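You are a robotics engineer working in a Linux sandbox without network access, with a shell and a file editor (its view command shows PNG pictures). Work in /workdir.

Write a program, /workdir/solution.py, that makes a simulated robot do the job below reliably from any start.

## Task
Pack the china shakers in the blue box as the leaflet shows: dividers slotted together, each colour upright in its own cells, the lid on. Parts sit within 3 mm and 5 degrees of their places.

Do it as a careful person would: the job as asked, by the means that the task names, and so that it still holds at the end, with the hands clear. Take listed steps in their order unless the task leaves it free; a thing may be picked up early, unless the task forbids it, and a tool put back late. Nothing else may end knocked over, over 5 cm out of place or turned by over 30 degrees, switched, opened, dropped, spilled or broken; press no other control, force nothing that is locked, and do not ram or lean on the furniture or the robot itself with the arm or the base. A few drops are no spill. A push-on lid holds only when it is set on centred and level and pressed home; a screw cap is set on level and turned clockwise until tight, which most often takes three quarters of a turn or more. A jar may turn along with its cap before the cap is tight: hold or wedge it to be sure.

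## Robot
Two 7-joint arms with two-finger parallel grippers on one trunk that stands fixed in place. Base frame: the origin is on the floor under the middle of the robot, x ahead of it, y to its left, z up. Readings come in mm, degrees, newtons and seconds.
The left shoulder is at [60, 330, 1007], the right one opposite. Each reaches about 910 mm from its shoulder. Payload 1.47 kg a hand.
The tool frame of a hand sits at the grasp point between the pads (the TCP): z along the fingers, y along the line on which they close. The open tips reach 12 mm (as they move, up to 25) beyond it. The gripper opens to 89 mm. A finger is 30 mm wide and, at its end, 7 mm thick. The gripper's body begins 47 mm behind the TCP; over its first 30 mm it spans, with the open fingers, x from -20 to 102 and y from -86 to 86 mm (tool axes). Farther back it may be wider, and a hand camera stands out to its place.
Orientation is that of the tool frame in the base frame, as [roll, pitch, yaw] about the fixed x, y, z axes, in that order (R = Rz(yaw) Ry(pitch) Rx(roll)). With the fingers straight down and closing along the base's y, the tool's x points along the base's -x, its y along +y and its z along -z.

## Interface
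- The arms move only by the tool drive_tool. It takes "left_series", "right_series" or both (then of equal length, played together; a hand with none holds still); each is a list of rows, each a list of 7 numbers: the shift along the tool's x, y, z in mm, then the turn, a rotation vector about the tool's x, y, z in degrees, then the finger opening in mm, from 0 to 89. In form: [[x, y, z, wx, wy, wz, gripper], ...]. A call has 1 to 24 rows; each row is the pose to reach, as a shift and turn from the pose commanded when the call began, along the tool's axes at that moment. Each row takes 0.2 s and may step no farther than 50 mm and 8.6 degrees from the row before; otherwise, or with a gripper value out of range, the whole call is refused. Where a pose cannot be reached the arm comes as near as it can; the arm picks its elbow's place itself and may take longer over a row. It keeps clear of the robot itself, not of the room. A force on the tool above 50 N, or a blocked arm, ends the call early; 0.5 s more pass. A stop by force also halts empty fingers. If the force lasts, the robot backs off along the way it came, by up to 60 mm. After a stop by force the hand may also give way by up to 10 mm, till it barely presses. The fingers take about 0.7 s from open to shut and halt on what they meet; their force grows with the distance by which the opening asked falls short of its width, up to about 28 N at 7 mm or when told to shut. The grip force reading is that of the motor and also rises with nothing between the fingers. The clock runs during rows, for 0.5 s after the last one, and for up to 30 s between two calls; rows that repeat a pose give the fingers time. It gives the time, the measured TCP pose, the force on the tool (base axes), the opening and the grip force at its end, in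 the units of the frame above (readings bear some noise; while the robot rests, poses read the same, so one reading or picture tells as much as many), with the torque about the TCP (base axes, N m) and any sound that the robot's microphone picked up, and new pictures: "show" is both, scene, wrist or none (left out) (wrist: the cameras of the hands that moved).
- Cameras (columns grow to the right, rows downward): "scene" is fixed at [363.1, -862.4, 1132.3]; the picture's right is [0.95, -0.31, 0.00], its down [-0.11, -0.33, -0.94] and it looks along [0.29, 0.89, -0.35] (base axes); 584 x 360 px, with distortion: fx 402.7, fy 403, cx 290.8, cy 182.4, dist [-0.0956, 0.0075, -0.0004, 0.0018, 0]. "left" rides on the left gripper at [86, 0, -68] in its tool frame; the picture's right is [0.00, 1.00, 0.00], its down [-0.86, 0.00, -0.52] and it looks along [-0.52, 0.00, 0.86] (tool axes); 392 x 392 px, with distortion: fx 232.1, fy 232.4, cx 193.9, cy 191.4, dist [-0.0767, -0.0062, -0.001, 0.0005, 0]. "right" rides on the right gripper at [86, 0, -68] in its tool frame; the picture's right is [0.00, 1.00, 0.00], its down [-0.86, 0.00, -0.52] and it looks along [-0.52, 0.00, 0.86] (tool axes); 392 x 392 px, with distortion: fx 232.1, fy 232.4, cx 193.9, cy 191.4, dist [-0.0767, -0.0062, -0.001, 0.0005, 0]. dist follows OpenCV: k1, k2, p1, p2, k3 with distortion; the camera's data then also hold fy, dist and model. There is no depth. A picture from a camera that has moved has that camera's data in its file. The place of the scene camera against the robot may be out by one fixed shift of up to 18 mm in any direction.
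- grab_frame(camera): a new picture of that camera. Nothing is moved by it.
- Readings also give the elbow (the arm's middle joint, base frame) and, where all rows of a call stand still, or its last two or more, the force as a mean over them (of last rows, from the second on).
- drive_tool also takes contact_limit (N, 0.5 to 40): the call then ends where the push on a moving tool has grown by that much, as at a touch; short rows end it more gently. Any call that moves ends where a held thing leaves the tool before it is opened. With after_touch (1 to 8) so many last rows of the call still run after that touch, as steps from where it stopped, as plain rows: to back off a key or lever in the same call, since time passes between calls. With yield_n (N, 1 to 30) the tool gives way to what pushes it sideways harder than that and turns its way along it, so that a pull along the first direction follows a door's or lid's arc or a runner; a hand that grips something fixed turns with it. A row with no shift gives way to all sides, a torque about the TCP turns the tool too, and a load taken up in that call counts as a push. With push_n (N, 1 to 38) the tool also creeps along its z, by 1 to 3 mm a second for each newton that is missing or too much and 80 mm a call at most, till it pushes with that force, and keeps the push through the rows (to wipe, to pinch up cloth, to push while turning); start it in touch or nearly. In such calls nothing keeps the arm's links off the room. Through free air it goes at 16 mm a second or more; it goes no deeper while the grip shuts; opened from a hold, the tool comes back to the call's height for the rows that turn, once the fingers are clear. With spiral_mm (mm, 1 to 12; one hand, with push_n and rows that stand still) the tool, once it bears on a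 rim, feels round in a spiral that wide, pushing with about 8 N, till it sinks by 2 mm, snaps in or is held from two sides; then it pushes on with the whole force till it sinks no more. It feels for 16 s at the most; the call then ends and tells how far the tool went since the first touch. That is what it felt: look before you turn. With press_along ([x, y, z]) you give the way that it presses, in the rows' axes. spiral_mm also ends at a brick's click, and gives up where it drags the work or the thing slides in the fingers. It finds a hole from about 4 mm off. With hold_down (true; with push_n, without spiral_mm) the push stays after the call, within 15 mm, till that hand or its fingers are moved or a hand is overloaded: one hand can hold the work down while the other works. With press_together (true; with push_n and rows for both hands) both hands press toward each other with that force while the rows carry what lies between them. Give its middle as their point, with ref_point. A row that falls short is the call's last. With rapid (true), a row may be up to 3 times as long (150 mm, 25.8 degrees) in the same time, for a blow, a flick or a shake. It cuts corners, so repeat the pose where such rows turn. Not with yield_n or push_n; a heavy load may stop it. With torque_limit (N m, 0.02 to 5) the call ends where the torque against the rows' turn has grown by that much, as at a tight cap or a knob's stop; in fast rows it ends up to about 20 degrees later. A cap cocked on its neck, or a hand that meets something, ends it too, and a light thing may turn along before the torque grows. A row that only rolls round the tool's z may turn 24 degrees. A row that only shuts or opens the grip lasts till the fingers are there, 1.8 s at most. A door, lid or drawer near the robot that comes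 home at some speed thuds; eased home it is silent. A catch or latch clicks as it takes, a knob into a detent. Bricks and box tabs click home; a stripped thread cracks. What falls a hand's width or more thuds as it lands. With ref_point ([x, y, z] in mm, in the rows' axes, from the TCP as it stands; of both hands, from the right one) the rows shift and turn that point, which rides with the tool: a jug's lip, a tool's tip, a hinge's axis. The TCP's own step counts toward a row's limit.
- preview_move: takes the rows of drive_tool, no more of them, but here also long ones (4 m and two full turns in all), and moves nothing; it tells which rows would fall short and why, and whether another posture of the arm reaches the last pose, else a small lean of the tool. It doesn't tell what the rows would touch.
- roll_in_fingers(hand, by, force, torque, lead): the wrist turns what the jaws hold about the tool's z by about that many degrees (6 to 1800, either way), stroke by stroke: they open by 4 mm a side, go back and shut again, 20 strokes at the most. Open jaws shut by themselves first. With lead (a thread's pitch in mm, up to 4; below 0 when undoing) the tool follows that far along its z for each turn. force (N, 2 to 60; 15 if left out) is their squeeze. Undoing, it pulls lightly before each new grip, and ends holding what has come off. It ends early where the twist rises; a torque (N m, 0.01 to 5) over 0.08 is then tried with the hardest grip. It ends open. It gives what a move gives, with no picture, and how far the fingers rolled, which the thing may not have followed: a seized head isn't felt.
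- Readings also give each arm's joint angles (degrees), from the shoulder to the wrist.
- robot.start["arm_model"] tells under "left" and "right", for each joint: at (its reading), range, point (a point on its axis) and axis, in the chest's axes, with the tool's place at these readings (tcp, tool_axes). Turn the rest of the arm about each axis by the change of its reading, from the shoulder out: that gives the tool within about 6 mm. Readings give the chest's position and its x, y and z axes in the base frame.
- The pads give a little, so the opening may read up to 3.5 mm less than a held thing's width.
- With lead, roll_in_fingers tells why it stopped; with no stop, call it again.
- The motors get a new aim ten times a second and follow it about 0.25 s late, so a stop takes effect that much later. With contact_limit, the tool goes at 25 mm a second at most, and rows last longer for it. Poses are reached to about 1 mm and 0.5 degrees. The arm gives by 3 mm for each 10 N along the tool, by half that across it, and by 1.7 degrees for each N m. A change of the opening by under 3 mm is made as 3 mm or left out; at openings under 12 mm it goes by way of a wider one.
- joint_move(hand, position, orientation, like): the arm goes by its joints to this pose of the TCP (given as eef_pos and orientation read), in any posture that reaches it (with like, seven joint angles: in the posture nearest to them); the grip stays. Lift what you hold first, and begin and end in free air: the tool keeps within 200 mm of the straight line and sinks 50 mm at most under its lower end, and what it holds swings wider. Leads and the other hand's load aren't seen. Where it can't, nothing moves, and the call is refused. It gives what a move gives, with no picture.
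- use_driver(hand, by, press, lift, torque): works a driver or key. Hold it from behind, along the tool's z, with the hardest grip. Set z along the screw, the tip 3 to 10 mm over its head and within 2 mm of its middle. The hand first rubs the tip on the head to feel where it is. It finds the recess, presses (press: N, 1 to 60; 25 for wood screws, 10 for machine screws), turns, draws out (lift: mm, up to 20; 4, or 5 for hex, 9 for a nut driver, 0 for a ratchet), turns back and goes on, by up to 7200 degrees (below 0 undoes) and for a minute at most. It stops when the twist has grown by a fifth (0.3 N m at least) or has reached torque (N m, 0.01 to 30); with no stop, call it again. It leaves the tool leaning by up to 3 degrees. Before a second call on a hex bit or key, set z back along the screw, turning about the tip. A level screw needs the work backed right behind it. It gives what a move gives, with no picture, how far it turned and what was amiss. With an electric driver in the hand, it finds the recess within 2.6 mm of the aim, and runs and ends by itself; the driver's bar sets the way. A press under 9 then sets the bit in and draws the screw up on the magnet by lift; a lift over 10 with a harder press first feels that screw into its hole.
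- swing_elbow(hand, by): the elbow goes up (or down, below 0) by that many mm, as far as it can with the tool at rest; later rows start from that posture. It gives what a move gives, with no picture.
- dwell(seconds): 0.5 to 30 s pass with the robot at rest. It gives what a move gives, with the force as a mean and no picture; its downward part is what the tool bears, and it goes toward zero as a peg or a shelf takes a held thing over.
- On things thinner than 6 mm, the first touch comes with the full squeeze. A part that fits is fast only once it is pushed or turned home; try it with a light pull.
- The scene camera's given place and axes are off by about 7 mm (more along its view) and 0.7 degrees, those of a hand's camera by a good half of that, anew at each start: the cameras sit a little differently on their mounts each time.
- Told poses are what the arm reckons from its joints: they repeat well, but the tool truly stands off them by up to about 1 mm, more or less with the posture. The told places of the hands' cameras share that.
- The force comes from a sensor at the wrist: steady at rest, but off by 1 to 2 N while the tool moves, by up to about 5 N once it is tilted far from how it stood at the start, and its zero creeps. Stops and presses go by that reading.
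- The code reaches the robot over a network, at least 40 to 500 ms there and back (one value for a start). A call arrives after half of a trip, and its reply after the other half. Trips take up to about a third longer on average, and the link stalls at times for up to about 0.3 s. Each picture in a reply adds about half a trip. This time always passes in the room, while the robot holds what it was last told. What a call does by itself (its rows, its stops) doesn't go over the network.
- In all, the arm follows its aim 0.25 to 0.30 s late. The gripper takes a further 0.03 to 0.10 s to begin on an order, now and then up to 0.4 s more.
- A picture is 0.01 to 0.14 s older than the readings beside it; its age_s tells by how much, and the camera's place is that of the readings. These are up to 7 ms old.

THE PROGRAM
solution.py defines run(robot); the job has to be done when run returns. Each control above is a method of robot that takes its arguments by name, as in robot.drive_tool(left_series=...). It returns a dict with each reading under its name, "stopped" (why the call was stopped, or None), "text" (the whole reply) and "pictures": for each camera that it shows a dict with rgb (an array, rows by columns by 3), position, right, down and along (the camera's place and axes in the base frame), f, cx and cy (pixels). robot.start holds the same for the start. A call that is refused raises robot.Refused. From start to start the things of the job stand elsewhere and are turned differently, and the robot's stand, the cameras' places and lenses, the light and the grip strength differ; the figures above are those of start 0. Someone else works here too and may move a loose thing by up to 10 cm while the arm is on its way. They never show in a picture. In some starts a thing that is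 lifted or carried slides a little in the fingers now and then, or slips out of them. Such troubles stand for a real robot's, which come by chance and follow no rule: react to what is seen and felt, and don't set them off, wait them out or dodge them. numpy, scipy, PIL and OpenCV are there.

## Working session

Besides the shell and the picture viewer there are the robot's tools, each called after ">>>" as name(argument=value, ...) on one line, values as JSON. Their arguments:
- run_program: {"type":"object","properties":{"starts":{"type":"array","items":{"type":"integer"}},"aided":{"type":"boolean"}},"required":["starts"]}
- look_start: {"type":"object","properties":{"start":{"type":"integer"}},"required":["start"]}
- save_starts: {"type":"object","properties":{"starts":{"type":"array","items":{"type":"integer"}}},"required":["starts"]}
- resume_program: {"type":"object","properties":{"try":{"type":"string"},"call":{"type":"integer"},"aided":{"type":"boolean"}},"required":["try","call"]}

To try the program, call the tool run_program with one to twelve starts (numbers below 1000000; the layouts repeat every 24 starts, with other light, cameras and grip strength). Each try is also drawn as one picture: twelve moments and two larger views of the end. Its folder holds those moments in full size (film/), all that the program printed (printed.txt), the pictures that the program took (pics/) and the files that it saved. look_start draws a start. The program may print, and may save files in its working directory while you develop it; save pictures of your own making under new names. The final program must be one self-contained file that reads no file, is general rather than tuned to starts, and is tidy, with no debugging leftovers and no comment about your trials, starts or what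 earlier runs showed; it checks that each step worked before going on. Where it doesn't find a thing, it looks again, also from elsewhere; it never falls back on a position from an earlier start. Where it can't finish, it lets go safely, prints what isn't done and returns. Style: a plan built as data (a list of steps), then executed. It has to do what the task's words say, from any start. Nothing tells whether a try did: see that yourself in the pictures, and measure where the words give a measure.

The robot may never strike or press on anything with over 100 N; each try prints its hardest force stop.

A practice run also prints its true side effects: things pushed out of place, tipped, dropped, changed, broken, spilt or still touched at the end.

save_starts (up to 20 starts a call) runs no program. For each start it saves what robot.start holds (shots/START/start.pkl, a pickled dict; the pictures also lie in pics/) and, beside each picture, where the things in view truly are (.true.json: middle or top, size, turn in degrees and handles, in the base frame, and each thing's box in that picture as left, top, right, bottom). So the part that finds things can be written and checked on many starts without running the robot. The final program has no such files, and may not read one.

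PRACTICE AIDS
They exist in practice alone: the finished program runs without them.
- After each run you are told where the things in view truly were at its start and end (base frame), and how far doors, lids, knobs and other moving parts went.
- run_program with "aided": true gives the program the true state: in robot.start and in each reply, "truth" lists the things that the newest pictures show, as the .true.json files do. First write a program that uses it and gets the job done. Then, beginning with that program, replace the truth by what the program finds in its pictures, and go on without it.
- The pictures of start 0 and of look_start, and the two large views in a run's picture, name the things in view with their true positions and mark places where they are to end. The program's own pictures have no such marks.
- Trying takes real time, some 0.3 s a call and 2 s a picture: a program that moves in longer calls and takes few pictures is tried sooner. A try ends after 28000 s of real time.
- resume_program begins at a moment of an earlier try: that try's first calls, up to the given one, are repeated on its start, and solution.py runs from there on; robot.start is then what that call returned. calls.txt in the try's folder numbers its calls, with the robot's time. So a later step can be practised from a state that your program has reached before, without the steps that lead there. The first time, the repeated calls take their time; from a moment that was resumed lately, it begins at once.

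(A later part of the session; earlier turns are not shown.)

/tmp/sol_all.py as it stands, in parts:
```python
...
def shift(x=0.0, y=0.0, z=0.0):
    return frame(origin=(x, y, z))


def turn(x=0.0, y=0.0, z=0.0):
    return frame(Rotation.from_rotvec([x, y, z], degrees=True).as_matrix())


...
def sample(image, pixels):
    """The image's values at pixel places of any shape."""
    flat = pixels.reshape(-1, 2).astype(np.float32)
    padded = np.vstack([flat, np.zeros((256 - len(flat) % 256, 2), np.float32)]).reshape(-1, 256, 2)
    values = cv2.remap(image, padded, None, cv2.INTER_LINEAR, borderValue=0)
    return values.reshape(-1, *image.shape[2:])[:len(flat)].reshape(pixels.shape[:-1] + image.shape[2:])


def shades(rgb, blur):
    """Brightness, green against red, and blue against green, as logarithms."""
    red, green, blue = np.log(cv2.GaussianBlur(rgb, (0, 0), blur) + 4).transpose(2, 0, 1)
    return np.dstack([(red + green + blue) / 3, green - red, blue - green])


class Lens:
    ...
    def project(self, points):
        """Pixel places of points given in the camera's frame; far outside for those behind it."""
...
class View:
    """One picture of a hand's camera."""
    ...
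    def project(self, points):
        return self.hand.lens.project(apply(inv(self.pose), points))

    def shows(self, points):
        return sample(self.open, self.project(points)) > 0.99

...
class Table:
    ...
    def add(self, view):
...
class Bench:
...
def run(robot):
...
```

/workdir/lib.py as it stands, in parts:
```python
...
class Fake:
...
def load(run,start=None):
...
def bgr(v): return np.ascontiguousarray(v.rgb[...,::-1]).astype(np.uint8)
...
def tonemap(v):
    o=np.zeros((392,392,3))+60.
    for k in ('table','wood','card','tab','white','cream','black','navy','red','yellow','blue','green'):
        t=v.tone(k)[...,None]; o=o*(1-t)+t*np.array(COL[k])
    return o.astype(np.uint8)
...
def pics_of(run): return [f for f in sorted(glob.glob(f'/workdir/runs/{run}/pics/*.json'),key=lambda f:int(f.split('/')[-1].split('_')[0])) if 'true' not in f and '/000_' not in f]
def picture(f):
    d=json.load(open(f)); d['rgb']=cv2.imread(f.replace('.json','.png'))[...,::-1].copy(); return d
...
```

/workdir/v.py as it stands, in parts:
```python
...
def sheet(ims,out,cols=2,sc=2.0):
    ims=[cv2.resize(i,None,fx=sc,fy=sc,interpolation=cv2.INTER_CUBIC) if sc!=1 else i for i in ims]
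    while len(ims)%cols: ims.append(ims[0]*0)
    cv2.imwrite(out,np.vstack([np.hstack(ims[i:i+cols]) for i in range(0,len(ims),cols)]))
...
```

```bash
cd /workdir && cat dev/z_debug.py build.sh ed.py lib.py t_find.py; ls runs
```

```text
import pickle, time, traceback
np.set_printoptions(precision=1, suppress=True, linewidth=250)
DBG = dict(out=open('dbg.txt', 'w'), snaps=[], count=0, truth=[], bench=None, t0=time.process_time())
def xyyaw(T): return np.r_[T[:3, 3], bearing(T[:3, 0])]
def LOG(*a, view=None):
    b = DBG['bench']
    tag = ''
    if view is not None:
        tag = f'#{len(DBG["snaps"])} '
        h = view.hand
        DBG['snaps'].append(dict(label=' '.join(map(str, a[:2])), pic=view.number, side=h.side, fix=h.fix, offset=h.offset, gap=view.gap, shade=h.table_shade,
                                 things=[(t.name, t.pose, bool(t.packed), t is h.load) for t in b.things], truth=view.truth))
    print(tag + ' '.join(' '.join(str(x).split()).replace('[ ', '[').replace(' ]', ']') for x in a), file=DBG['out'], flush=True)
def TRUTH(part):
    c = [t for t in DBG['truth'] or [] if t['name'].startswith(part.name) and ('box' not in t['name']) or part.name == 'box' and 'box' in t['name']]
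    if not c: return ''
    t = min(c, key=lambda t: norm(np.array(t['centre']) - part.middle))
    return f"true{np.array(t['centre']) - part.middle} t{t.get('tilt')}" + (f" y{(t['yaw'] - xyyaw(part.pose)[3] + 90) % 180 - 90:.1f}" if part.name not in SHAKERS else '')
_view = View.__init__
def _init(self, hand, picture):
    _view(self, hand, picture); self.number = DBG['count']; self.truth = DBG['truth']
View.__init__ = _init
_bench = Bench.__init__
def _binit(self, robot):
    DBG['bench'] = self; _bench(self, robot)
Bench.__init__ = _binit
class _Robot:
    def __init__(s, r): s.r = r; s.start = r.start; s.Refused = r.Refused
    def __getattr__(s, n):
        f = getattr(s.r, n)
        def call(**k):
            r = f(**k)
            if n == 'grab_frame': DBG['count'] += 1; DBG['truth'] = r.get('truth')
            for l in r.get('text', '').split('\n'):
                if 'sound' in l.lower() or 'heard' in l.lower(): LOG('SOUND', l[:200])
            return r
        return call
_run = run
def run(robot):
    try:
        _run(_Robot(robot))
    except BaseException:
        LOG(traceback.format_exc()); print(traceback.format_exc()[-400:])
    LOG('cpu', round(time.process_time() - DBG['t0']))
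    pickle.dump(DBG['snaps'], open('snaps.pkl', 'wb'))
cd /workdir && cat $(ls dev/p[0-9]*.py | LC_ALL=C sort) dev/z_debug.py > solution.py && python3 -m py_compile solution.py && wc -l solution.py
def sub(f,*pairs):
    f='/workdir/dev/'+f; s=open(f).read()
    for a,b in pairs:
        assert s.count(a)==1,(f,a,s.count(a))
        s=s.replace(a,b)
    open(f,'w').write(s)
def cut(f,a,b,new):
    f='/workdir/dev/'+f; s=open(f).read(); assert s.count(a)==1,(a,s.count(a))
    i=s.index(a); j=s.index(b,i+1) if b else len(s)
    open(f,'w').write(s[:i]+new+s[j:])
import pickle,glob,types,sys,time,cv2,numpy as np
from v import sheet
np.set_printoptions(precision=2,suppress=True,linewidth=200)
src=''.join(open(f).read() for f in sorted(glob.glob('/workdir/dev/p[0-9]*.py')))
open('/tmp/sol_all.py','w').write(src)
def LOG(*a,**k): pass
def TRUTH(p): return ""
exec(compile(src,'/tmp/sol_all.py','exec'),globals())
class Fake:
    def __init__(s,start): s.start=start
def load(run,start=None):
    L=pickle.load(open(f'/workdir/runs/{run}/log.pkl','rb'))
    st=L[0][2] if L[0][0]=='start' else pickle.load(open(f'/workdir/shots/{run.split("start")[1]}/start.pkl','rb'))
    H={s:Hand(Fake(st),s) for s in ('left','right')}
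    V={}
    for k,s in enumerate(H): V[-1-k]=View(H[s],st['pictures'][s]); V[-1-k].name='start'
    for i,(n,h,r,l) in enumerate(L):
        if h is None: continue
        H[h].read(l); V[i]=View(H[h],r['pictures'][h]); V[i].name=n; V[i].truth=r.get('truth')
    return H,V,L
def bgr(v): return np.ascontiguousarray(v.rgb[...,::-1]).astype(np.uint8)
def truths(L):
    T={}
    for n,h,r,l in L:
        if n=='lift': break
        for t in r.get('truth') or []:
            c=np.array(t['centre']); k=T.setdefault(t['name'],[])
            if all(norm(c-np.array(u['centre']))>12 for u in k): k.append(t)
    return T
class Plot:
    def __init__(s,xr,yr,step=(.2,.2),n=700):
        s.xr,s.yr,s.n=xr,yr,n; s.im=np.full((n,n,3),255,np.uint8)
        for x in np.arange(np.ceil(xr[0]/step[0])*step[0],xr[1],step[0]):
            u=int(s.uv(x,0)[0]); s.im[:,u]=215; cv2.putText(s.im,f'{x:.3g}' if abs(x)>1e-6 else '0',(u+1,n-4),0,.35,(0,0,0))
        for y in np.arange(np.ceil(yr[0]/step[1])*step[1],yr[1],step[1]):
            u=int(s.uv(0,y)[1]); s.im[min(u,n-1)]=215; cv2.putText(s.im,f'{y:.3g}' if abs(y)>1e-6 else '0',(1,u-2),0,.35,(0,0,0))
    def uv(s,x,y): return (x-s.xr[0])/(s.xr[1]-s.xr[0])*s.n,(s.yr[1]-y)/(s.yr[1]-s.yr[0])*s.n
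    def dots(s,x,y,c,r=1):
        for u,v in zip(*s.uv(np.array(x),np.array(y))): cv2.circle(s.im,(int(u),int(v)),r,c,-1)
COL={'red':(0,0,255),'yellow':(0,200,220),'blue':(255,0,0),'green':(0,170,0),'white':(255,0,255),'black':(0,0,0),'cream':(220,220,0),'card':(20,70,140),'navy':(120,40,0),'wood':(100,170,255),'tab':(80,0,140),'table':(150,150,150)}
def tonemap(v):
    o=np.zeros((392,392,3))+60.
    for k in ('table','wood','card','tab','white','cream','black','navy','red','yellow','blue','green'):
        t=v.tone(k)[...,None]; o=o*(1-t)+t*np.array(COL[k])
    return o.astype(np.uint8)
def draw(v,things,sc=3,others=(),im=None):
    a=cv2.resize(bgr(v),None,fx=sc,fy=sc,interpolation=cv2.INTER_CUBIC) if im is None else im
    for t in things:
        f=trace(t,v,others,2)
        if f:
            uv=v.project(apply(t.pose,f.points)); w=misses(f,1.8)[1]
            for p,x in zip(uv,w): cv2.circle(a,tuple(((p+.5)*sc*16-8).astype(int)),10 if sc<2.5 else 18,(0,255,0) if x>.3 else (0,0,255) if x<.1 else (0,255,255),-1,cv2.LINE_AA,4)
    return a
def crop(v,things,pt,r,size=400,others=(),dots=True):
    c=v.project(np.array(pt,float)); rp=r*232/max(apply(inv(v.pose),pt)[2],30); sc=size/(2*rp)
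    M=np.array([[sc,0,size/2-sc*c[0]],[0,sc,size/2-sc*c[1]]]); a=cv2.warpAffine(bgr(v),M,(size,size),flags=cv2.INTER_CUBIC)
    for t in things if dots else ():
        f=trace(t,v,others,2)
        if f:
            uv=v.project(apply(t.pose,f.points)); w=misses(f,1.8)[1]
            for p,x in zip(uv@M[:,:2].T+M[:,2],w): cv2.circle(a,tuple((p*16).astype(int)),18,(0,255,0) if x>.3 else (0,0,255) if x<.1 else (0,255,255),-1,cv2.LINE_AA,4)
    return a
def xyyaw(T): return np.r_[T[:3,3],bearing(T[:3,0])]
from scipy.spatial import cKDTree
def measure(make,params,jobs,free=None,rounds=(3,2,2,2),sig=3.0):
    """jobs: list of (freedom dict, views, hands, others, things using make)"""
    free=free or list(params)
    for reach in rounds:
        sh=make(**params); dsh=[make(**{**params,k:params[k]+0.01}) for k in free]
        N=np.eye(len(free))/sig**2; b=np.zeros(len(free)); res=[]
        for freedom,views,hands,others,using in jobs:
            for t in using: t.shape=sh
            fit(freedom,views,others,(reach,),hands)
            movers=list(freedom)+list(hands); n=6*len(movers); P=len(free)
            A=np.zeros((n+P,n+P)); A[:n,:n]=np.diag(np.concatenate([freedom.get(m,MOUNT_DOUBT) for m in movers])**-2.); g=np.zeros(n+P)
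            for t in using:
                for v in views:
                    f=trace(t,v,others,reach)
                    if not f: continue
                    w_,wt=misses(f,reach*.5); wt=wt*min(1,np.sqrt(40/len(wt))); lo,lc=levers(f); J=np.zeros((len(wt),n+P))
                    i=movers.index(t); J[:,6*i:6*i+6]=lo
                    if v.hand in movers: i=movers.index(v.hand); J[:,6*i:6*i+6]=lc
                    eye=apply(inv(t.pose),v.eye)
                    for k,s2 in enumerate(dsh):
                        pts=s2.edges[:,0] if isinstance(s2,Blocks) else s2.outline(eye).points
                        d,ix=cKDTree(pts).query(f.points); J[:,n+k]=np.where(d<.1,((pts[ix]-f.points)*lo[:,:3]).sum(1)/0.01,0)
                    A+=J.T@(J*wt[:,None]); g+=J.T@(w_*wt); res.append(w_[wt>.05])
            K=A[n:,:n]@inv(A[:n,:n]); N+=A[n:,n:]-K@A[:n,n:]; b+=g[n:]-K@g[:n]
        d=np.linalg.solve(N,b)
        for k,x in zip(free,d): params[k]=float(params[k]+x)
    print({k:round(v,2) for k,v in params.items()},'sd',np.sqrt(np.diag(inv(N))),'rms',np.concatenate(res).std())
    return params
def fixes(H): return ' '.join(f'{h.side[0]}{np.r_[h.fix[:3,3],turn_of(h.fix)]}' for h in H.values())
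def rv(v,T,o,ex,ey,xr,yr,sc,grid=10,gam=1):
    xs=np.arange(xr[0],xr[1],1/sc);ys=np.arange(yr[1],yr[0],-1/sc);X,Y=np.meshgrid(xs,ys)
    uv=v.project(apply(T,np.array(o)+X[...,None]*np.array(ex)+Y[...,None]*np.array(ey))).astype(np.float32)
    im=cv2.remap((255*(bgr(v)/255)**gam).astype(np.uint8),uv,None,cv2.INTER_CUBIC); o=im.copy()
    for x in range(int(np.ceil(xr[0]/grid))*grid,int(xr[1]),grid): u=int(round((x-xr[0])*sc)); o[:,u]=(0,255,255); cv2.putText(im,str(x),(u,10),0,.33,(0,255,255))
    for y in range(int(np.floor(yr[1]/grid))*grid,int(yr[0]),-grid): u=int(round((yr[1]-y)*sc)); o[u]=(0,255,255); cv2.putText(im,str(y),(0,u),0,.33,(0,255,255))
    return cv2.addWeighted(im,.8,o,.2,0)
FR=(20,20,1,.1,.1,10)
def calib(run):
    H,V,L=load(run); T=truths(L); t=T['blue shaker box'][0]; ref=shift(*t['centre'][:2],740)@turn(z=t['yaw'])
    for h in H.values():
        box=Thing('box',BOX,ref); vs=[v for v in V.values() if v.hand is h and v.name!='lift' and (norm(v.eye-box.middle)<420 or v.name=='start')]
        fit({box:FR},vs,reaches=(12,8,5,3,2),hands=[h])
        if len(vs)>3:
            for v in V.values():
                if v.hand is h: v.told=shift(*ref[:3,3]-box.pose[:3,3])@v.told
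    return H,V,L,T,Thing('box',BOX,ref)
def cal(run):
    import os
    f=f'/tmp/cal_{run}.pkl'
    if not os.path.exists(f):
        H,V,L,T,box=calib(run); pickle.dump(({s:h.fix for s,h in H.items()},{i:v.told for i,v in V.items()},box.pose),open(f,'wb'))
    H,V,L=load(run); fx,told,bp=pickle.load(open(f,'rb'))
    for s in H: H[s].fix=fx[s]
    for i in V: V[i].told=told[i]
    return H,V,L,truths(L),Thing('box',bp)
RUNS=[f'010_start{n}' for n in range(24,36)]
def survey(V): return [v for v in V.values() if v.name in('survey','box','start')]

def bench_of(run):
    H,V,L,T,box=cal(run); b=Bench(Fake(L[0][2])); b.hands=list(H.values()); b.views=survey(V); b.table=Table(b.hands)
    for v in b.views: b.table.add(v)
    return b,T
def tr(T,name):
    return [t for k in T if k.startswith(name) and 'box' not in k for t in T[k]]
def stocked(run):
    b,T=bench_of(run); b.things=[Thing(n,p) for n,p in pickle.load(open(f'/tmp/things_{run}.pkl','rb'))]
    return b,T
def planview(b,extra=(),size=520):
    P=Plot((-560,760),(300,1000),(100,100),size); P.uv=lambda y,x:((760-y)/1320*size*1.6,(1000-x)/1320*size*1.6)
    P.im=np.full((int(size*1.6*700/1320),int(size*1.6),3),255,np.uint8)
    g=b.table.grid[b.table.top.depth(b.table.grid)>0]; P.dots(g[:,1],g[:,0],(215,215,215),3)
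    for t in sorted(b.things,key=lambda t:t.name!='board'):
        s=t.skin(6); P.dots(s[:,1],s[:,0],COL.get(t.name,{'board':(150,200,255),'box':(200,100,0),'lid':(100,50,0)}.get(t.name,(60,90,140))),1)
    for t in extra: s=t.skin(12); P.dots(s[:,1],s[:,0],(255,0,255),0)
    return P.im
import json
def pics_of(run): return [f for f in sorted(glob.glob(f'/workdir/runs/{run}/pics/*.json'),key=lambda f:int(f.split('/')[-1].split('_')[0])) if 'true' not in f and '/000_' not in f]
def picture(f):
    d=json.load(open(f)); d['rgb']=cv2.imread(f.replace('.json','.png'))[...,::-1].copy(); return d
class FH(Hand):
    def __init__(s,side,pic,fix,offset,gap,shade):
        s.side,s.lens,s.fix,s.offset,s.gap,s.table_shade=side,Lens(pic),fix,offset,gap,shade
_S={}
def snap(run,k):
    if run not in _S: _S[run]=pickle.load(open(f'/workdir/runs/{run}/snaps.pkl','rb')),pics_of(run)
    s=_S[run][0][k]; p=picture(_S[run][1][s['pic']-1])
    v=View(FH(s['side'],p,s['fix'],s['offset'],s['gap'],s['shade']),p); v.label=s['label']; v.truth=s['truth']
    things=[]
    for n,pose,packed,held in s['things']:
        t=Thing(n,pose); t.packed=packed; t.held=held; things.append(t)
    return v,things
def show(run,ks,sc=1.3,cols=3,out='v/a.png',names=None):
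    ims=[]
    for k in ks:
        v,th=snap(run,k); a=draw(v,[t for t in th if t.name not in('board','leaflet') and (names is None or t.name in names)],sc,th); cv2.putText(a,f'{k} {v.label}'[:30],(3,14),0,.5,(0,255,255)); ims.append(a)
    sheet(ims,out,cols,1)
from lib import *
import lib
for r in (sys.argv[2:] or RUNS)[int(sys.argv[1])::2]:
    b,T=bench_of(r); t=time.time(); log=[]
    lib.LOG=lambda *a: log.append(a)
    b.find_large_things(); b.find_parts()
    o=[]
    for x in b.things[5:]:
        U=tr(T,x.name); sh=support(x,b.views_of(x),b.things)[0]; f=filling(x,b.views_of(x),b.things) if x.name in SHAKERS else 1
        e=min(norm(x.middle-u['centre']) for u in U) if U else 0
        if e>4 or sh<.68 or f<.75 or x.tilt>60: o.append(f"{x.name[:3]} {sh:.2f} f{f:.2f} e{e:.0f} {x.middle.round()} {x.tilt:.0f}")
    print(r,round(time.time()-t),{n:b.missing(n) for n in COUNTS if b.missing(n)},' | '.join(o))
    print('   rejects',*[f'{a[0]}{a[1]} {a[3]} {a[4]} f{a[5]};' for a in log if a[0] in SHAKERS and a[3]*min(1,a[5]/.7)>.42 and all(norm(a[1]-x.middle)>25 for x in b.things[10:])])
    for x in b.all('black'):
        if x.tilt>60: print('   black',[(a[2],float(a[3])) for a in log if a[0]=='black' and norm(a[1]-x.middle)<25])
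    pickle.dump([(x.name,x.pose) for x in b.things],open(f'/tmp/things_{r}.pkl','wb'))
002_start1
004_start0
005_start0
006_start13
007_start13
008_start0
008_start11
008_start2
009_start12
009_start2
010_start24
010_start25
010_start26
010_start27
010_start28
010_start29
010_start30
010_start31
010_start32
010_start33
010_start34
010_start35
011_start27
012_start48
012_start49
012_start52
012_start55
013_start49
013_start50
013_start52
013_start53
013_start55
013_start69
```

```bash
cd /workdir && ls runs/013_start55 && cut -c1-230 runs/013_start55/dbg.txt | head -70
```

```text
calls.txt
dbg.txt
film
film.png
pics
printed.txt
snaps.pkl
solution.py
repose refused
elbow -122 -63 [-142. 34. 142. 127. -20. 82. 21.] [-163. 28. 158. 128. -10. 78. 11.] [-1.1 60.8 16.9] [0.9 0.1]
elbow -111 -92 [-155. 27. 129. 123. -23. 70. 120.] [-161. 24. 133. 123. -20. 69. 116.] [8. 17.2 6.] [0.3 0.1]
elbow 82 70 [-164. -31. 126. 85. 31. 58. -17.] [-167. -28. 132. 85. 26. 57. -15.] [-6.7 -10.2 5.9] [0.4 0.1]
elbow 109 78 [-164. -33. 108. 86. 34. 79. 80.] [-170. -26. 121. 87. 24. 76. 85.] [-24.1 -20.1 16.1] [1. 0.1]
elbow -157 -42 [-131. 40. 136. 126. -27. 85. 27.] [-172. 26. 164. 128. -7. 78. 8.] [-5.9 119.1 36.1] [0.5 0.]
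calib [9.3 10. 10. 9.3 9. 8.8] [-0.2 -0.2 1.8 1.8 -1.3 -10.1 -0.2 0.4 0.] [0.2 0.3 2.3 1.3 1.6 6. -0.1 0.4 0.2]
stock 22 28 {'white': 2, 'black': 1} 130.8
elbow -162 -80 [-148. 37. 119. 135. -57. 40. -60.] [-172. 23. 137. 137. -33. 28. -76.] [35.1 74.8 35.] [0.4 0.1]
elbow 75 41 [-45. -29. 26. 128. 13. 79. -12.] [-31. -26. 15. 128. 7. 78. -6.] [-11. -32.2 6.1] [0.3 0.1]
stock 9 33 {'leaflet': 1, 'white': 2, 'black': 1} 193.9
elbow 137 62 [-50. 36. 76. 101. -57. 42. -65.] [-33. 19. 49. 104. -28. 30. -81.] [-25.8 -71.1 36.3] [0.8 0.1]
stock 3 40 {'white': 2, 'black': 1} 257.7
box_way [657.9 70.6 740.2 -41.3] [625.9 54.6 740.2 -41.3] []
clasp right box [657.9 70.6 763.2] 0 lean [-0. -0.] spin 7 cost 0.0
#0 measure_box [-0.2 0.2 0.7 0.] 0.99 189 true[0.3 1.2 -0.8] t0 y0.3
#1 measure_box [0.2 -0.1 0.1 -0.1] 0.93 164 true[0.1 1.4 -0.9] t0 y0.4
#2 measure_box [0. 0.1 -0.1 0.] 0.91 126 true[0.1 1.3 -0.8] t0 y0.3
shut 2.9 3 [-0.3 0.3 0.3] [-0. -0.3 -0.] F [-0.2 0.2 0.8] J [36. 60. 11. 54. -10. 66. -3.]
slid None [-0.5 -0.4 4.3] [657.9 70.6 740.2 -41.3] [625.9 54.6 740.2 -41.3]
find_box [625.4 55.1 740.1 138.7] 0.8943930436596143 317
clasp right long divider [765.1 -220.9 767.8] 0 lean [0. 8.] spin 80 cost 17.5
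#3 sight long divider [-0.3 0.3 -0.] 0.1 0.8 116 true[0.2 0.6 0.3] t0 y-0.0
#4 sight long divider [0.1 0.8 0.1] 0.1 0.79 110 true[0.1 -0.3 0.2] t0 y-0.0
#5 sight long divider [0.1 -0.2 0.1] 0.1 0.82 86 true[0. -0.1 0.1] t0 y-0.1
shut 2.9 3 [-0.5 0.1 0.3] [-0.2 0.3 -0.3] F [0.3 0.9 -0.1] J [1. 65. 16. 46. -7. 69. -80.]
lifted 2.9 [0.1 0.5 -0.2]
#6 grip long divider [-0.6 -0.1 1.1] [-0.1 -0. -0.] 0.85 36 true[-0.3 0.3 1.5] t1 y0.3
insert long divider (0, 0) lean [5.9 -5.1] spin -75 slack 4
#7 grip long divider [-0.2 -0. 1.9] [-0. -0. -0.] 0.96 36 true[0.1 1. -2.1] t4 y0.1
#8 measure_box [-0.1 -0.3 0.2 0.] 0.91 252 true[-0.4 1.2 -0.4] t0 y0.3
#9 grip long divider [-0.3 -0. 0.8] [-0. -0. -0.] 0.66 36 true[0.1 0.7 -1.7] t4 y0.1
#10 measure_box [0.2 -0.1 0.2 -0.] 0.89 231 true[-0.6 1.2 -0.6] t0 y0.3
miss [0.1 0.3 -0.9] [0.2 -0.1 0.2]
ease None [0.2 -0.5 1.6] 0.4 F [0.8 0. 2.3] gap 2.9
lowered 6.64
insert long divider (0, 0) lean [5.9 -5.] spin -75 slack 4
#11 grip long divider [-0. -0. 0.] [-0. -0. 0.] 0.62 36 true[0.5 1.4 -1.8] t4 y-0.4
#12 measure_box [-0.1 -1.1 0.1 -0.1] 0.9 252 true[0.5 1.3 -0.7] t0 y0.4
#13 grip long divider [0. 0. 0.1] [0. -0. -0.] 0.65 36 true[0.2 0.9 -1.7] t4 y0.1
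#14 measure_box [0.2 0.1 -0.1 -0.] 0.89 231 true[0.3 1.3 -0.5] t0 y0.4
miss [-0. -0. 0.2] [0.1 -0.1 0.3]
ease None [0.2 0.1 1.4] 0.4 F [0.8 -0.3 2.6] gap 2.9
ease row 5 (right hand): the force on t [0.1 0.1 14.5] 0.4 F [0.2 0.8 0.1] gap 2.9
lowered 5.48
insert long divider (1.5, 0) lean [5.8 -5.] spin -75 slack 4
#15 grip long divider [-0. -0. 0.2] [-0. -0. 0.1] 0.67 36 true[0.1 1.3 -1.5] t4 y-0.4
#16 measure_box [-0. -1.3 -0.2 0.2] 0.91 252 true[-0.7 1.5 -0.3] t0 y0.2
#17 grip long divider [0. -0. 0.1] [-0. -0. -0.] 0.61 36 true[0.4 0.6 -0.8] t3 y0.1
#18 measure_box [0.1 0.3 0.4 -0.] 0.89 231 true[-0.8 1.2 -0.7] t0 y0.2
miss [-0.4 -0.3 -0.9] [-0.4 0.1 0.1]
ease row 7 (right hand): the force on t [0. 0.1 11.1] 0.5 F [0.1 0.7 0.1] gap 2.9
lowered 2.12
#19 measure_box [0.4 -2.1 -0.3 0.2] 0.88 232 true[-0.1 1.3 -0.3] t0 y0.0
#20 sight long divider [-1.5 1.8 0.1] 0.3 0.81 116 true[1.6 0.5 -0.4] t0 y0.2
PLACED long divider [-3.1 0.4 0.1] [-0. 0.4 -0.2] 0.7 364.3
clasp right long divider [798.4 -220.7 765.4] 0 lean [6. 8.8] spin -97 cost 21.5
#21 sight long divider [0.1 -0.1 0.] 0.3 0.82 68 true[-0.5 0.7 2.5] t0 y0.0
#22 sight long divider [0.1 0.4 0.1] 0.1 0.71 114 true[-0.6 0.4 2.5] t0 y0.1
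#23 sight long divider [0.2 0.6 0.1] 0.1 0.66 119 true[-0.8 -0.2 2.4] t0 y-0.0
shut 3.1 3 [-0.9 -1.8 -0.1] [-6. 1.1 0.7] F [-1.4 0.8 -0.2] J [9. 68. -10. 43. 20. 64. 88.]
SOUND heard: crash
lifted 2.9 [0.1 0.7 -0.4]
#24 grip long divider [0.6 -0.1 -1.] [-0.1 0. -0.] 0.63 44 true[-0.9 1.3 1.4] t8 y0.1
insert long divider (0, 0) lean [-6.9 6.1] spin -73 slack 31
#25 grip long divider [-0.1 -0. -0.2] [-0.1 -0. 0.1] 0.51 44 true[-0.1 0.5 1.6] t1 y0.2
#26 measure_box [-0.2 0.5 -0.2 -0.] 0.59 240 true[0. 0.7 -0.1] t0 y0.0
ease None [0.7 -1.1 0.6] 0.5 F [-0.1 0.7 0.] gap 2.9
#27 grip long divider [0.1 -0. -0.1] [-0.1 -0. 0.1] 0.28 37 true[0.6 1.5 1.2] t0 y0.2
#28 measure_box [-0.3 -0.1 0.1 -0.] 0.61 209 true[0.3 0.8 -0.2] t0 y0.0
```

```bash
cd /workdir && ls shots/ shots/21 shots/21/pics; ls runs/013_start69 runs/013_start69/pics; cat runs/013_start69/dbg.txt | tail -20
```

```text
shots/:
0
1
10
11
12
13
14
15
17
18
19
2
20
21
22
23
3
4
5
6
7
8
9

shots/21:
pics
start.pkl

shots/21/pics:
000_left.json
000_left.png
000_left.true.json
000_right.json
000_right.png
000_right.true.json
000_scene.json
000_scene.png
000_scene.true.json
runs/013_start69:
calls.txt
dbg.txt
film
film.png
pics
printed.txt
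snaps.pkl
solution.py

runs/013_start69/pics:
000_left.json
000_left.png
000_right.json
000_right.png
000_scene.json
000_scene.png
Traceback (most recent call last): File "solution.py", line 1952, in run _run(_Robot(robot)) ~~~~^^^^^^^^^^^^^^^ File "solution.py", line 1892, in run bench.take_stock() ~~~~~~~~~~~~~~~~^^ File "solution.py", line 1278, in take_stock self.survey(least_gain) ~~~~~~~~~~~^^^^^^^^^^^^ File "solution.py", line 1169, in survey wanted, options = self.table.wanted(), [] ~~~~~~~~~~~~~~~~~^^ File "solution.py", line 636, in wanted inside = self.top.depth(self.grid) ^^^^^^^^^^^^^^ AttributeError: 'NoneType' object has no attribute 'depth'
cpu 0
```

View /workdir/runs/013_start55/film.png

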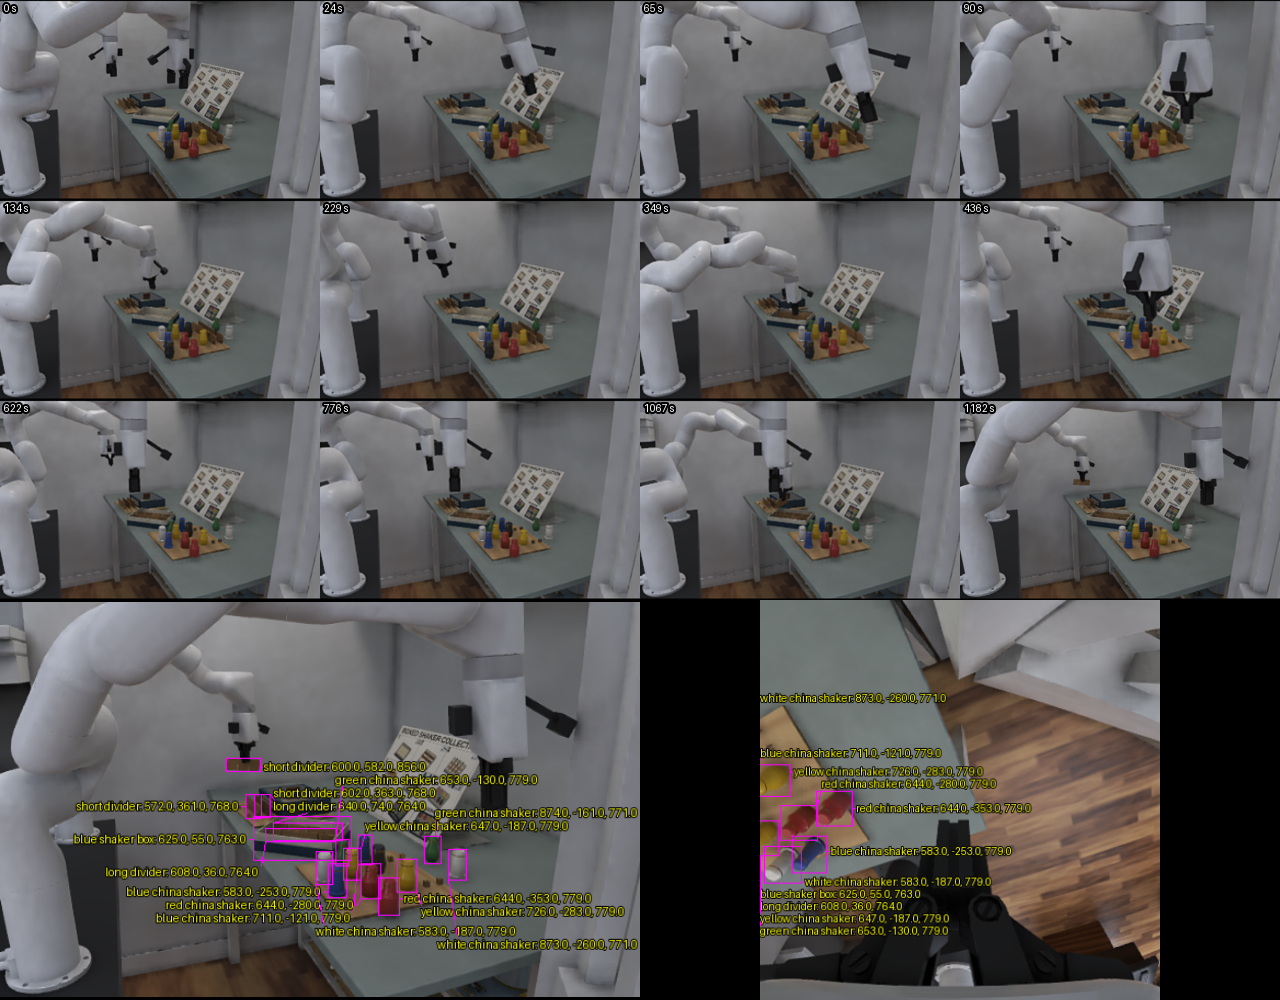

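```bash
cd /workdir && cat v.py; python3 -c "
from lib import *
ims=[cv2.imread(f'runs/013_start69/pics/000_{s}.png') for s in ('left','right')]+[cv2.imread(f'runs/013_start55/pics/000_{s}.png') for s in ('left','right')]
sheet(ims,'v/a.png',4,1)
"
```

```text
import sys,pickle,cv2,numpy as np
def sheet(ims,out,cols=2,sc=2.0):
    ims=[cv2.resize(i,None,fx=sc,fy=sc,interpolation=cv2.INTER_CUBIC) if sc!=1 else i for i in ims]
    while len(ims)%cols: ims.append(ims[0]*0)
    cv2.imwrite(out,np.vstack([np.hstack(ims[i:i+cols]) for i in range(0,len(ims),cols)]))
if __name__=='__main__':
    L=pickle.load(open(sys.argv[1]+'/log.pkl','rb'))
    ims=[]
    for i in map(int,sys.argv[4:]):
        n,h,r,l=L[i]; ims.append(np.ascontiguousarray(r['pictures'][h]['rgb'][::-1,::-1,::-1]))
    sheet(ims,'v/a.png',int(sys.argv[2]),float(sys.argv[3]))
```

View /workdir/v/a.png

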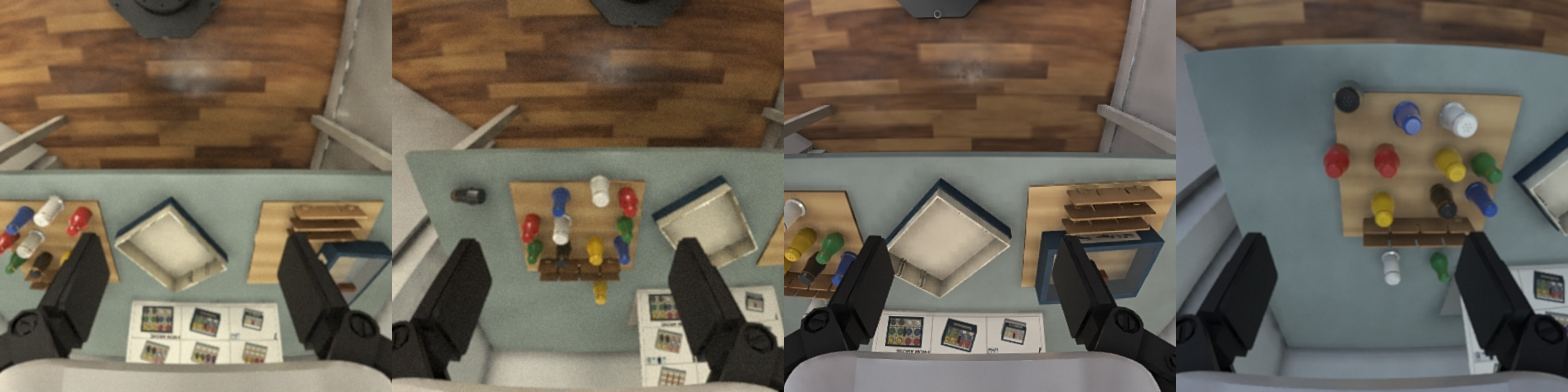

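```bash
cd /workdir && ls runs/013_start55/film; python3 -c "
from lib import *
P=pics_of('013_start55'); print(len(P))
for i,f in enumerate(P[36:72]): 
    d=json.load(open(f)); print(i+36,f.split('/')[-1],np.round(d['position']),end=' | ')
"
```

```text
00_0s.png
01_24s.png
02_65s.png
03_90s.png
04_134s.png
05_229s.png
06_349s.png
07_436s.png
08_622s.png
09_776s.png
10_1067s.png
11_1182s.png
185
36 125_left.json [ 738.  473. 1133.] | 37 128_right.json [ 438. -323. 1076.] | 38 131_right.json [642. 200. 920.] | 39 133_right.json [640. 201. 891.] | 40 135_right.json [640. 201. 864.] | 41 141_right.json [ 656.   90. 1088.] | 42 144_right.json [ 764. -135.  932.] | 43 146_right.json [ 764. -134.  900.] | 44 148_right.json [ 765. -133.  873.] | 45 152_right.json [ 764. -134.  956.] | 46 154_right.json [706.  15. 956.] | 47 157_right.json [707.  15. 921.] | 48 161_right.json [706.  16. 958.] | 49 163_right.json [707.  14. 922.] | 50 169_right.json [708.  13. 960.] | 51 171_right.json [709.  13. 921.] | 52 177_right.json [709.  13. 926.] | 53 180_right.json [ 790. -331.  904.] | 54 182_right.json [ 791. -330.  873.] | 55 184_right.json [ 791. -331.  844.] | 56 188_right.json [ 788. -331.  929.] | 57 190_right.json [693. -41. 927.] | 58 192_right.json [693. -42. 891.] | 59 194_right.json [693. -39. 890.] | 60 201_right.json [693. -39. 891.] | 61 204_right.json [ 645. -589. 1121.] | 62 207_right.json [ 640.   92. 1120.] | 63 210_right.json [ 536. -330. 1121.] | 64 212_right.json [ 763. -181. 1122.] | 65 215_left.json [ 685.  464. 1120.] | 66 217_left.json [ 536.  331. 1120.] | 67 219_left.json [ 784.  174. 1103.] | 68 222_right.json [ 659. -765. 1103.] | 69 224_right.json [ 762. -478. 1120.] | 70 227_right.json [ 396. -680. 1092.] | 71 229_right.json [ 572. -103. 1120.] | 
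```

```bash
cd /workdir && python3 -c "
from lib import *
P=pics_of('013_start55')
ims=[cv2.imread(P[i].replace('.json','.png')) for i in (44,45,53,55,56,63)]
sheet(ims,'v/a.png',3,1.35)
"
```

```text
(no output)
```

View /workdir/v/a.png

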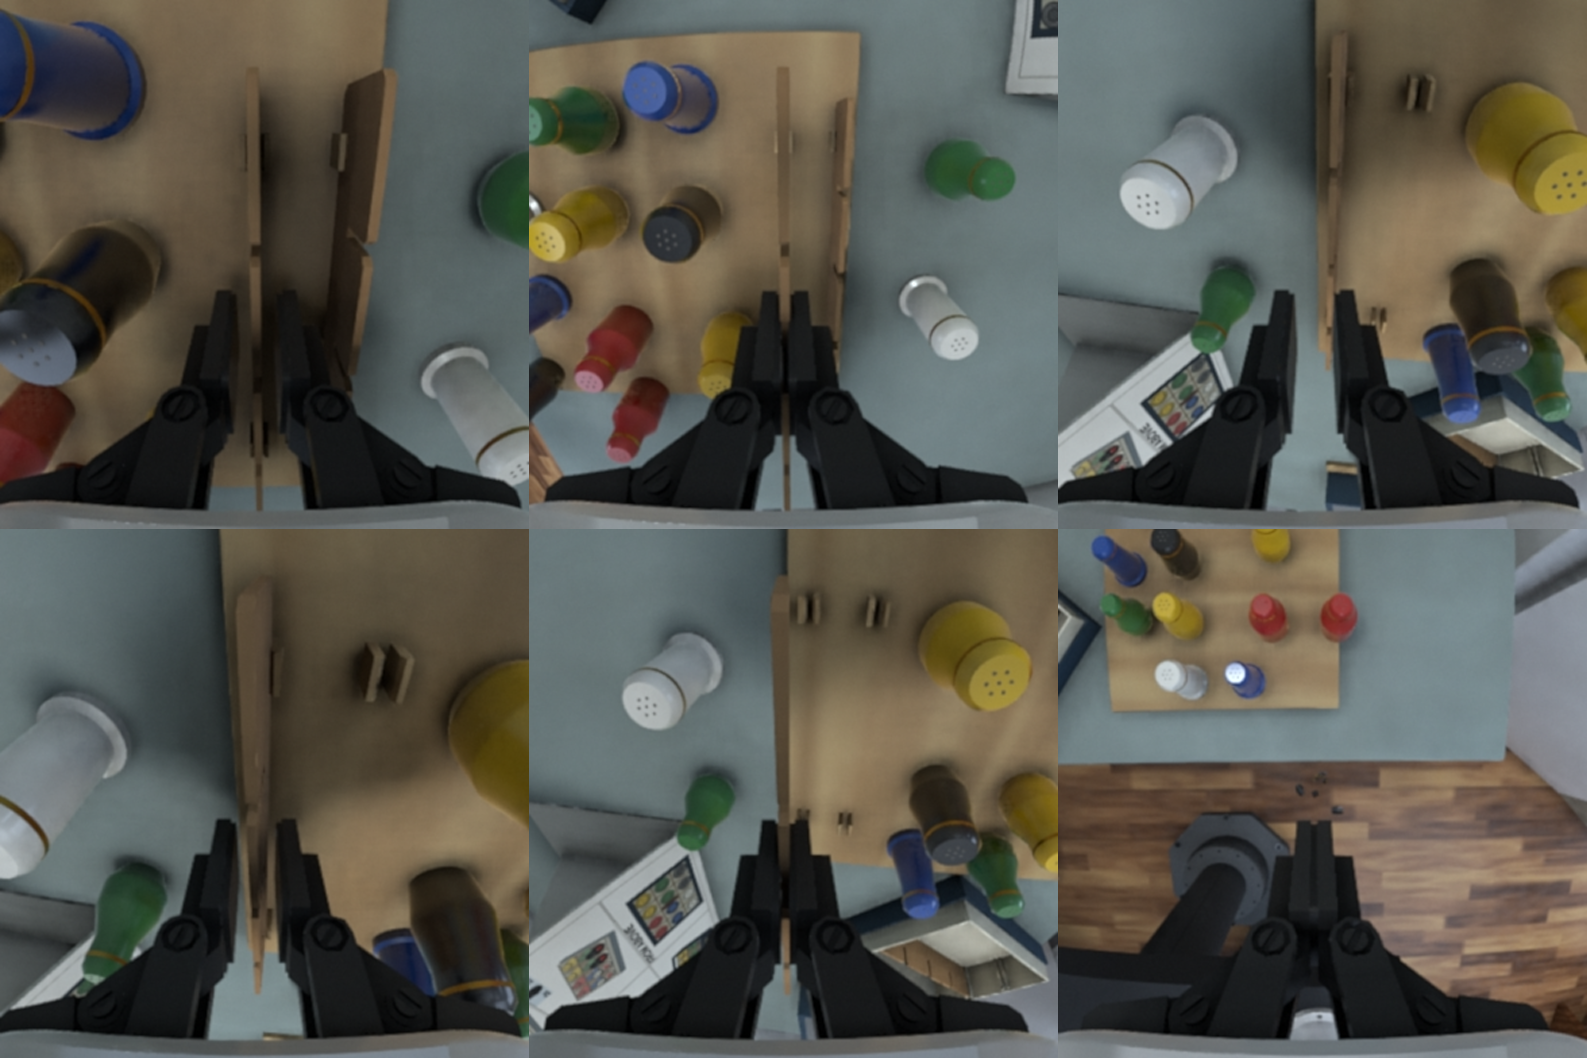

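```bash
cd /workdir && cat >> lib.py <<'EOF'
def replay(run,n,fixes=None):
    """A bench with the first n pictures of a run (fingers shut), without moving."""
    k=int(run.split('start')[1])%24
    st=pickle.load(open(f'/workdir/shots/{k}/start.pkl','rb'))
    st=dict(st); st['pictures']={s:picture(f'/workdir/runs/{run}/pics/000_{s}.json') for s in ('left','right','scene')}
    b=Bench(Fake(st))
    for f in pics_of(run)[:n]:
        h=b.hands['right' in f.split('/')[-1]]; h.gap=0.0
        b.views.append(View(h,picture(f))); b.table.add(b.views[-1])
    for h,x in zip(b.hands,fixes or ()):
        h.offset=np.array(x[:3],float); h.fix=shift(*x[3:6])@turn(*x[6:])
    return b
EOF
export OMP_NUM_THREADS=1 OPENBLAS_NUM_THREADS=1; python3 -c "
from lib import *
b=replay('013_start55',26,[[-0.2,-0.2,1.8,1.8,-1.3,-10.1,-0.2,0.4,0.],[0.2,0.3,2.3,1.3,1.6,6.,-0.1,0.4,0.2]])
W=np.array([583,-187,779.]),np.array([873,-260,771.])
for i,v in enumerate(b.views):
    sh=np.median((shades(v.rgb,0.7)-v.shades).reshape(-1,3),0)
    print(i,v.hand.side[0],sh,*[(sample(cv2.GaussianBlur(v.shades,(0,0),2),v.project(w[None]))[0]) if v.shows(w[None])[0] else '-' for w in W])
ims=[]
for i in (1,3,5,7): ims+= [bgr(b.views[i]),tonemap(b.views[i])]
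sheet(ims,'v/a.png',4,1)
"
```

```text
0 l [ 4.89  0.04 -0.05] - -
1 r [4.75 0.06 0.02] [ 0.45 -0.01  0.01] [ 0.25 -0.01  0.  ]
2 l [ 4.78  0.04 -0.05] - -
3 l [ 4.83  0.04 -0.06] [ 0.39 -0.1  -0.03] -
4 r [5.   0.06 0.06] [-0.29 -0.09 -0.1 ] [-0.06 -0.01 -0.05]
5 r [4.76 0.06 0.02] [-0.08 -0.1  -0.12] [ 0.45 -0.02 -0.01]
6 r [4.95 0.05 0.01] [-0.08 -0.06 -0.09] -
7 r [4.94 0.05 0.01] - [ 0.16 -0.01 -0.01]
8 l [ 4.89  0.05 -0.05] - -
9 l [ 4.71  0.05 -0.05] - -
10 l [ 4.73  0.04 -0.06] - -
11 r [4.9  0.07 0.06] [-0.04 -0.04 -0.03] [ 0.1  -0.02 -0.04]
12 r [4.8  0.07 0.03] [-0.11 -0.11 -0.11] [ 0.06 -0.01 -0.01]
13 r [4.93 0.07 0.03] - -
14 r [5.   0.06 0.06] - -
15 r [4.91 0.05 0.06] - -
16 r [4.94 0.06 0.06] [-0.27 -0.07 -0.09] -
17 r [5.   0.05 0.07] [ 0.04 -0.01 -0.06] [ 0.02 -0.   -0.06]
18 r [4.95 0.05 0.01] [-0.34 -0.05 -0.09] [-0.07 -0.01 -0.03]
19 r [4.97 0.06 0.06] [-0.11 -0.    0.01] -
20 l [ 4.82  0.04 -0.05] - -
21 l [ 4.83  0.04 -0.05] [-0.04 -0.12 -0.07] -
22 l [ 4.88  0.04 -0.05] - [ 0.14 -0.08 -0.03]
23 l [ 4.8   0.04 -0.06] - -
24 l [ 4.72  0.04 -0.05] - -
25 r [4.95 0.07 0.05] - -
26 r [4.95 0.07 0.05] [-0.07 -0.07 -0.13] -
27 r [5.19 0.05 0.01] [-0.27 -0.03 -0.06] -
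```

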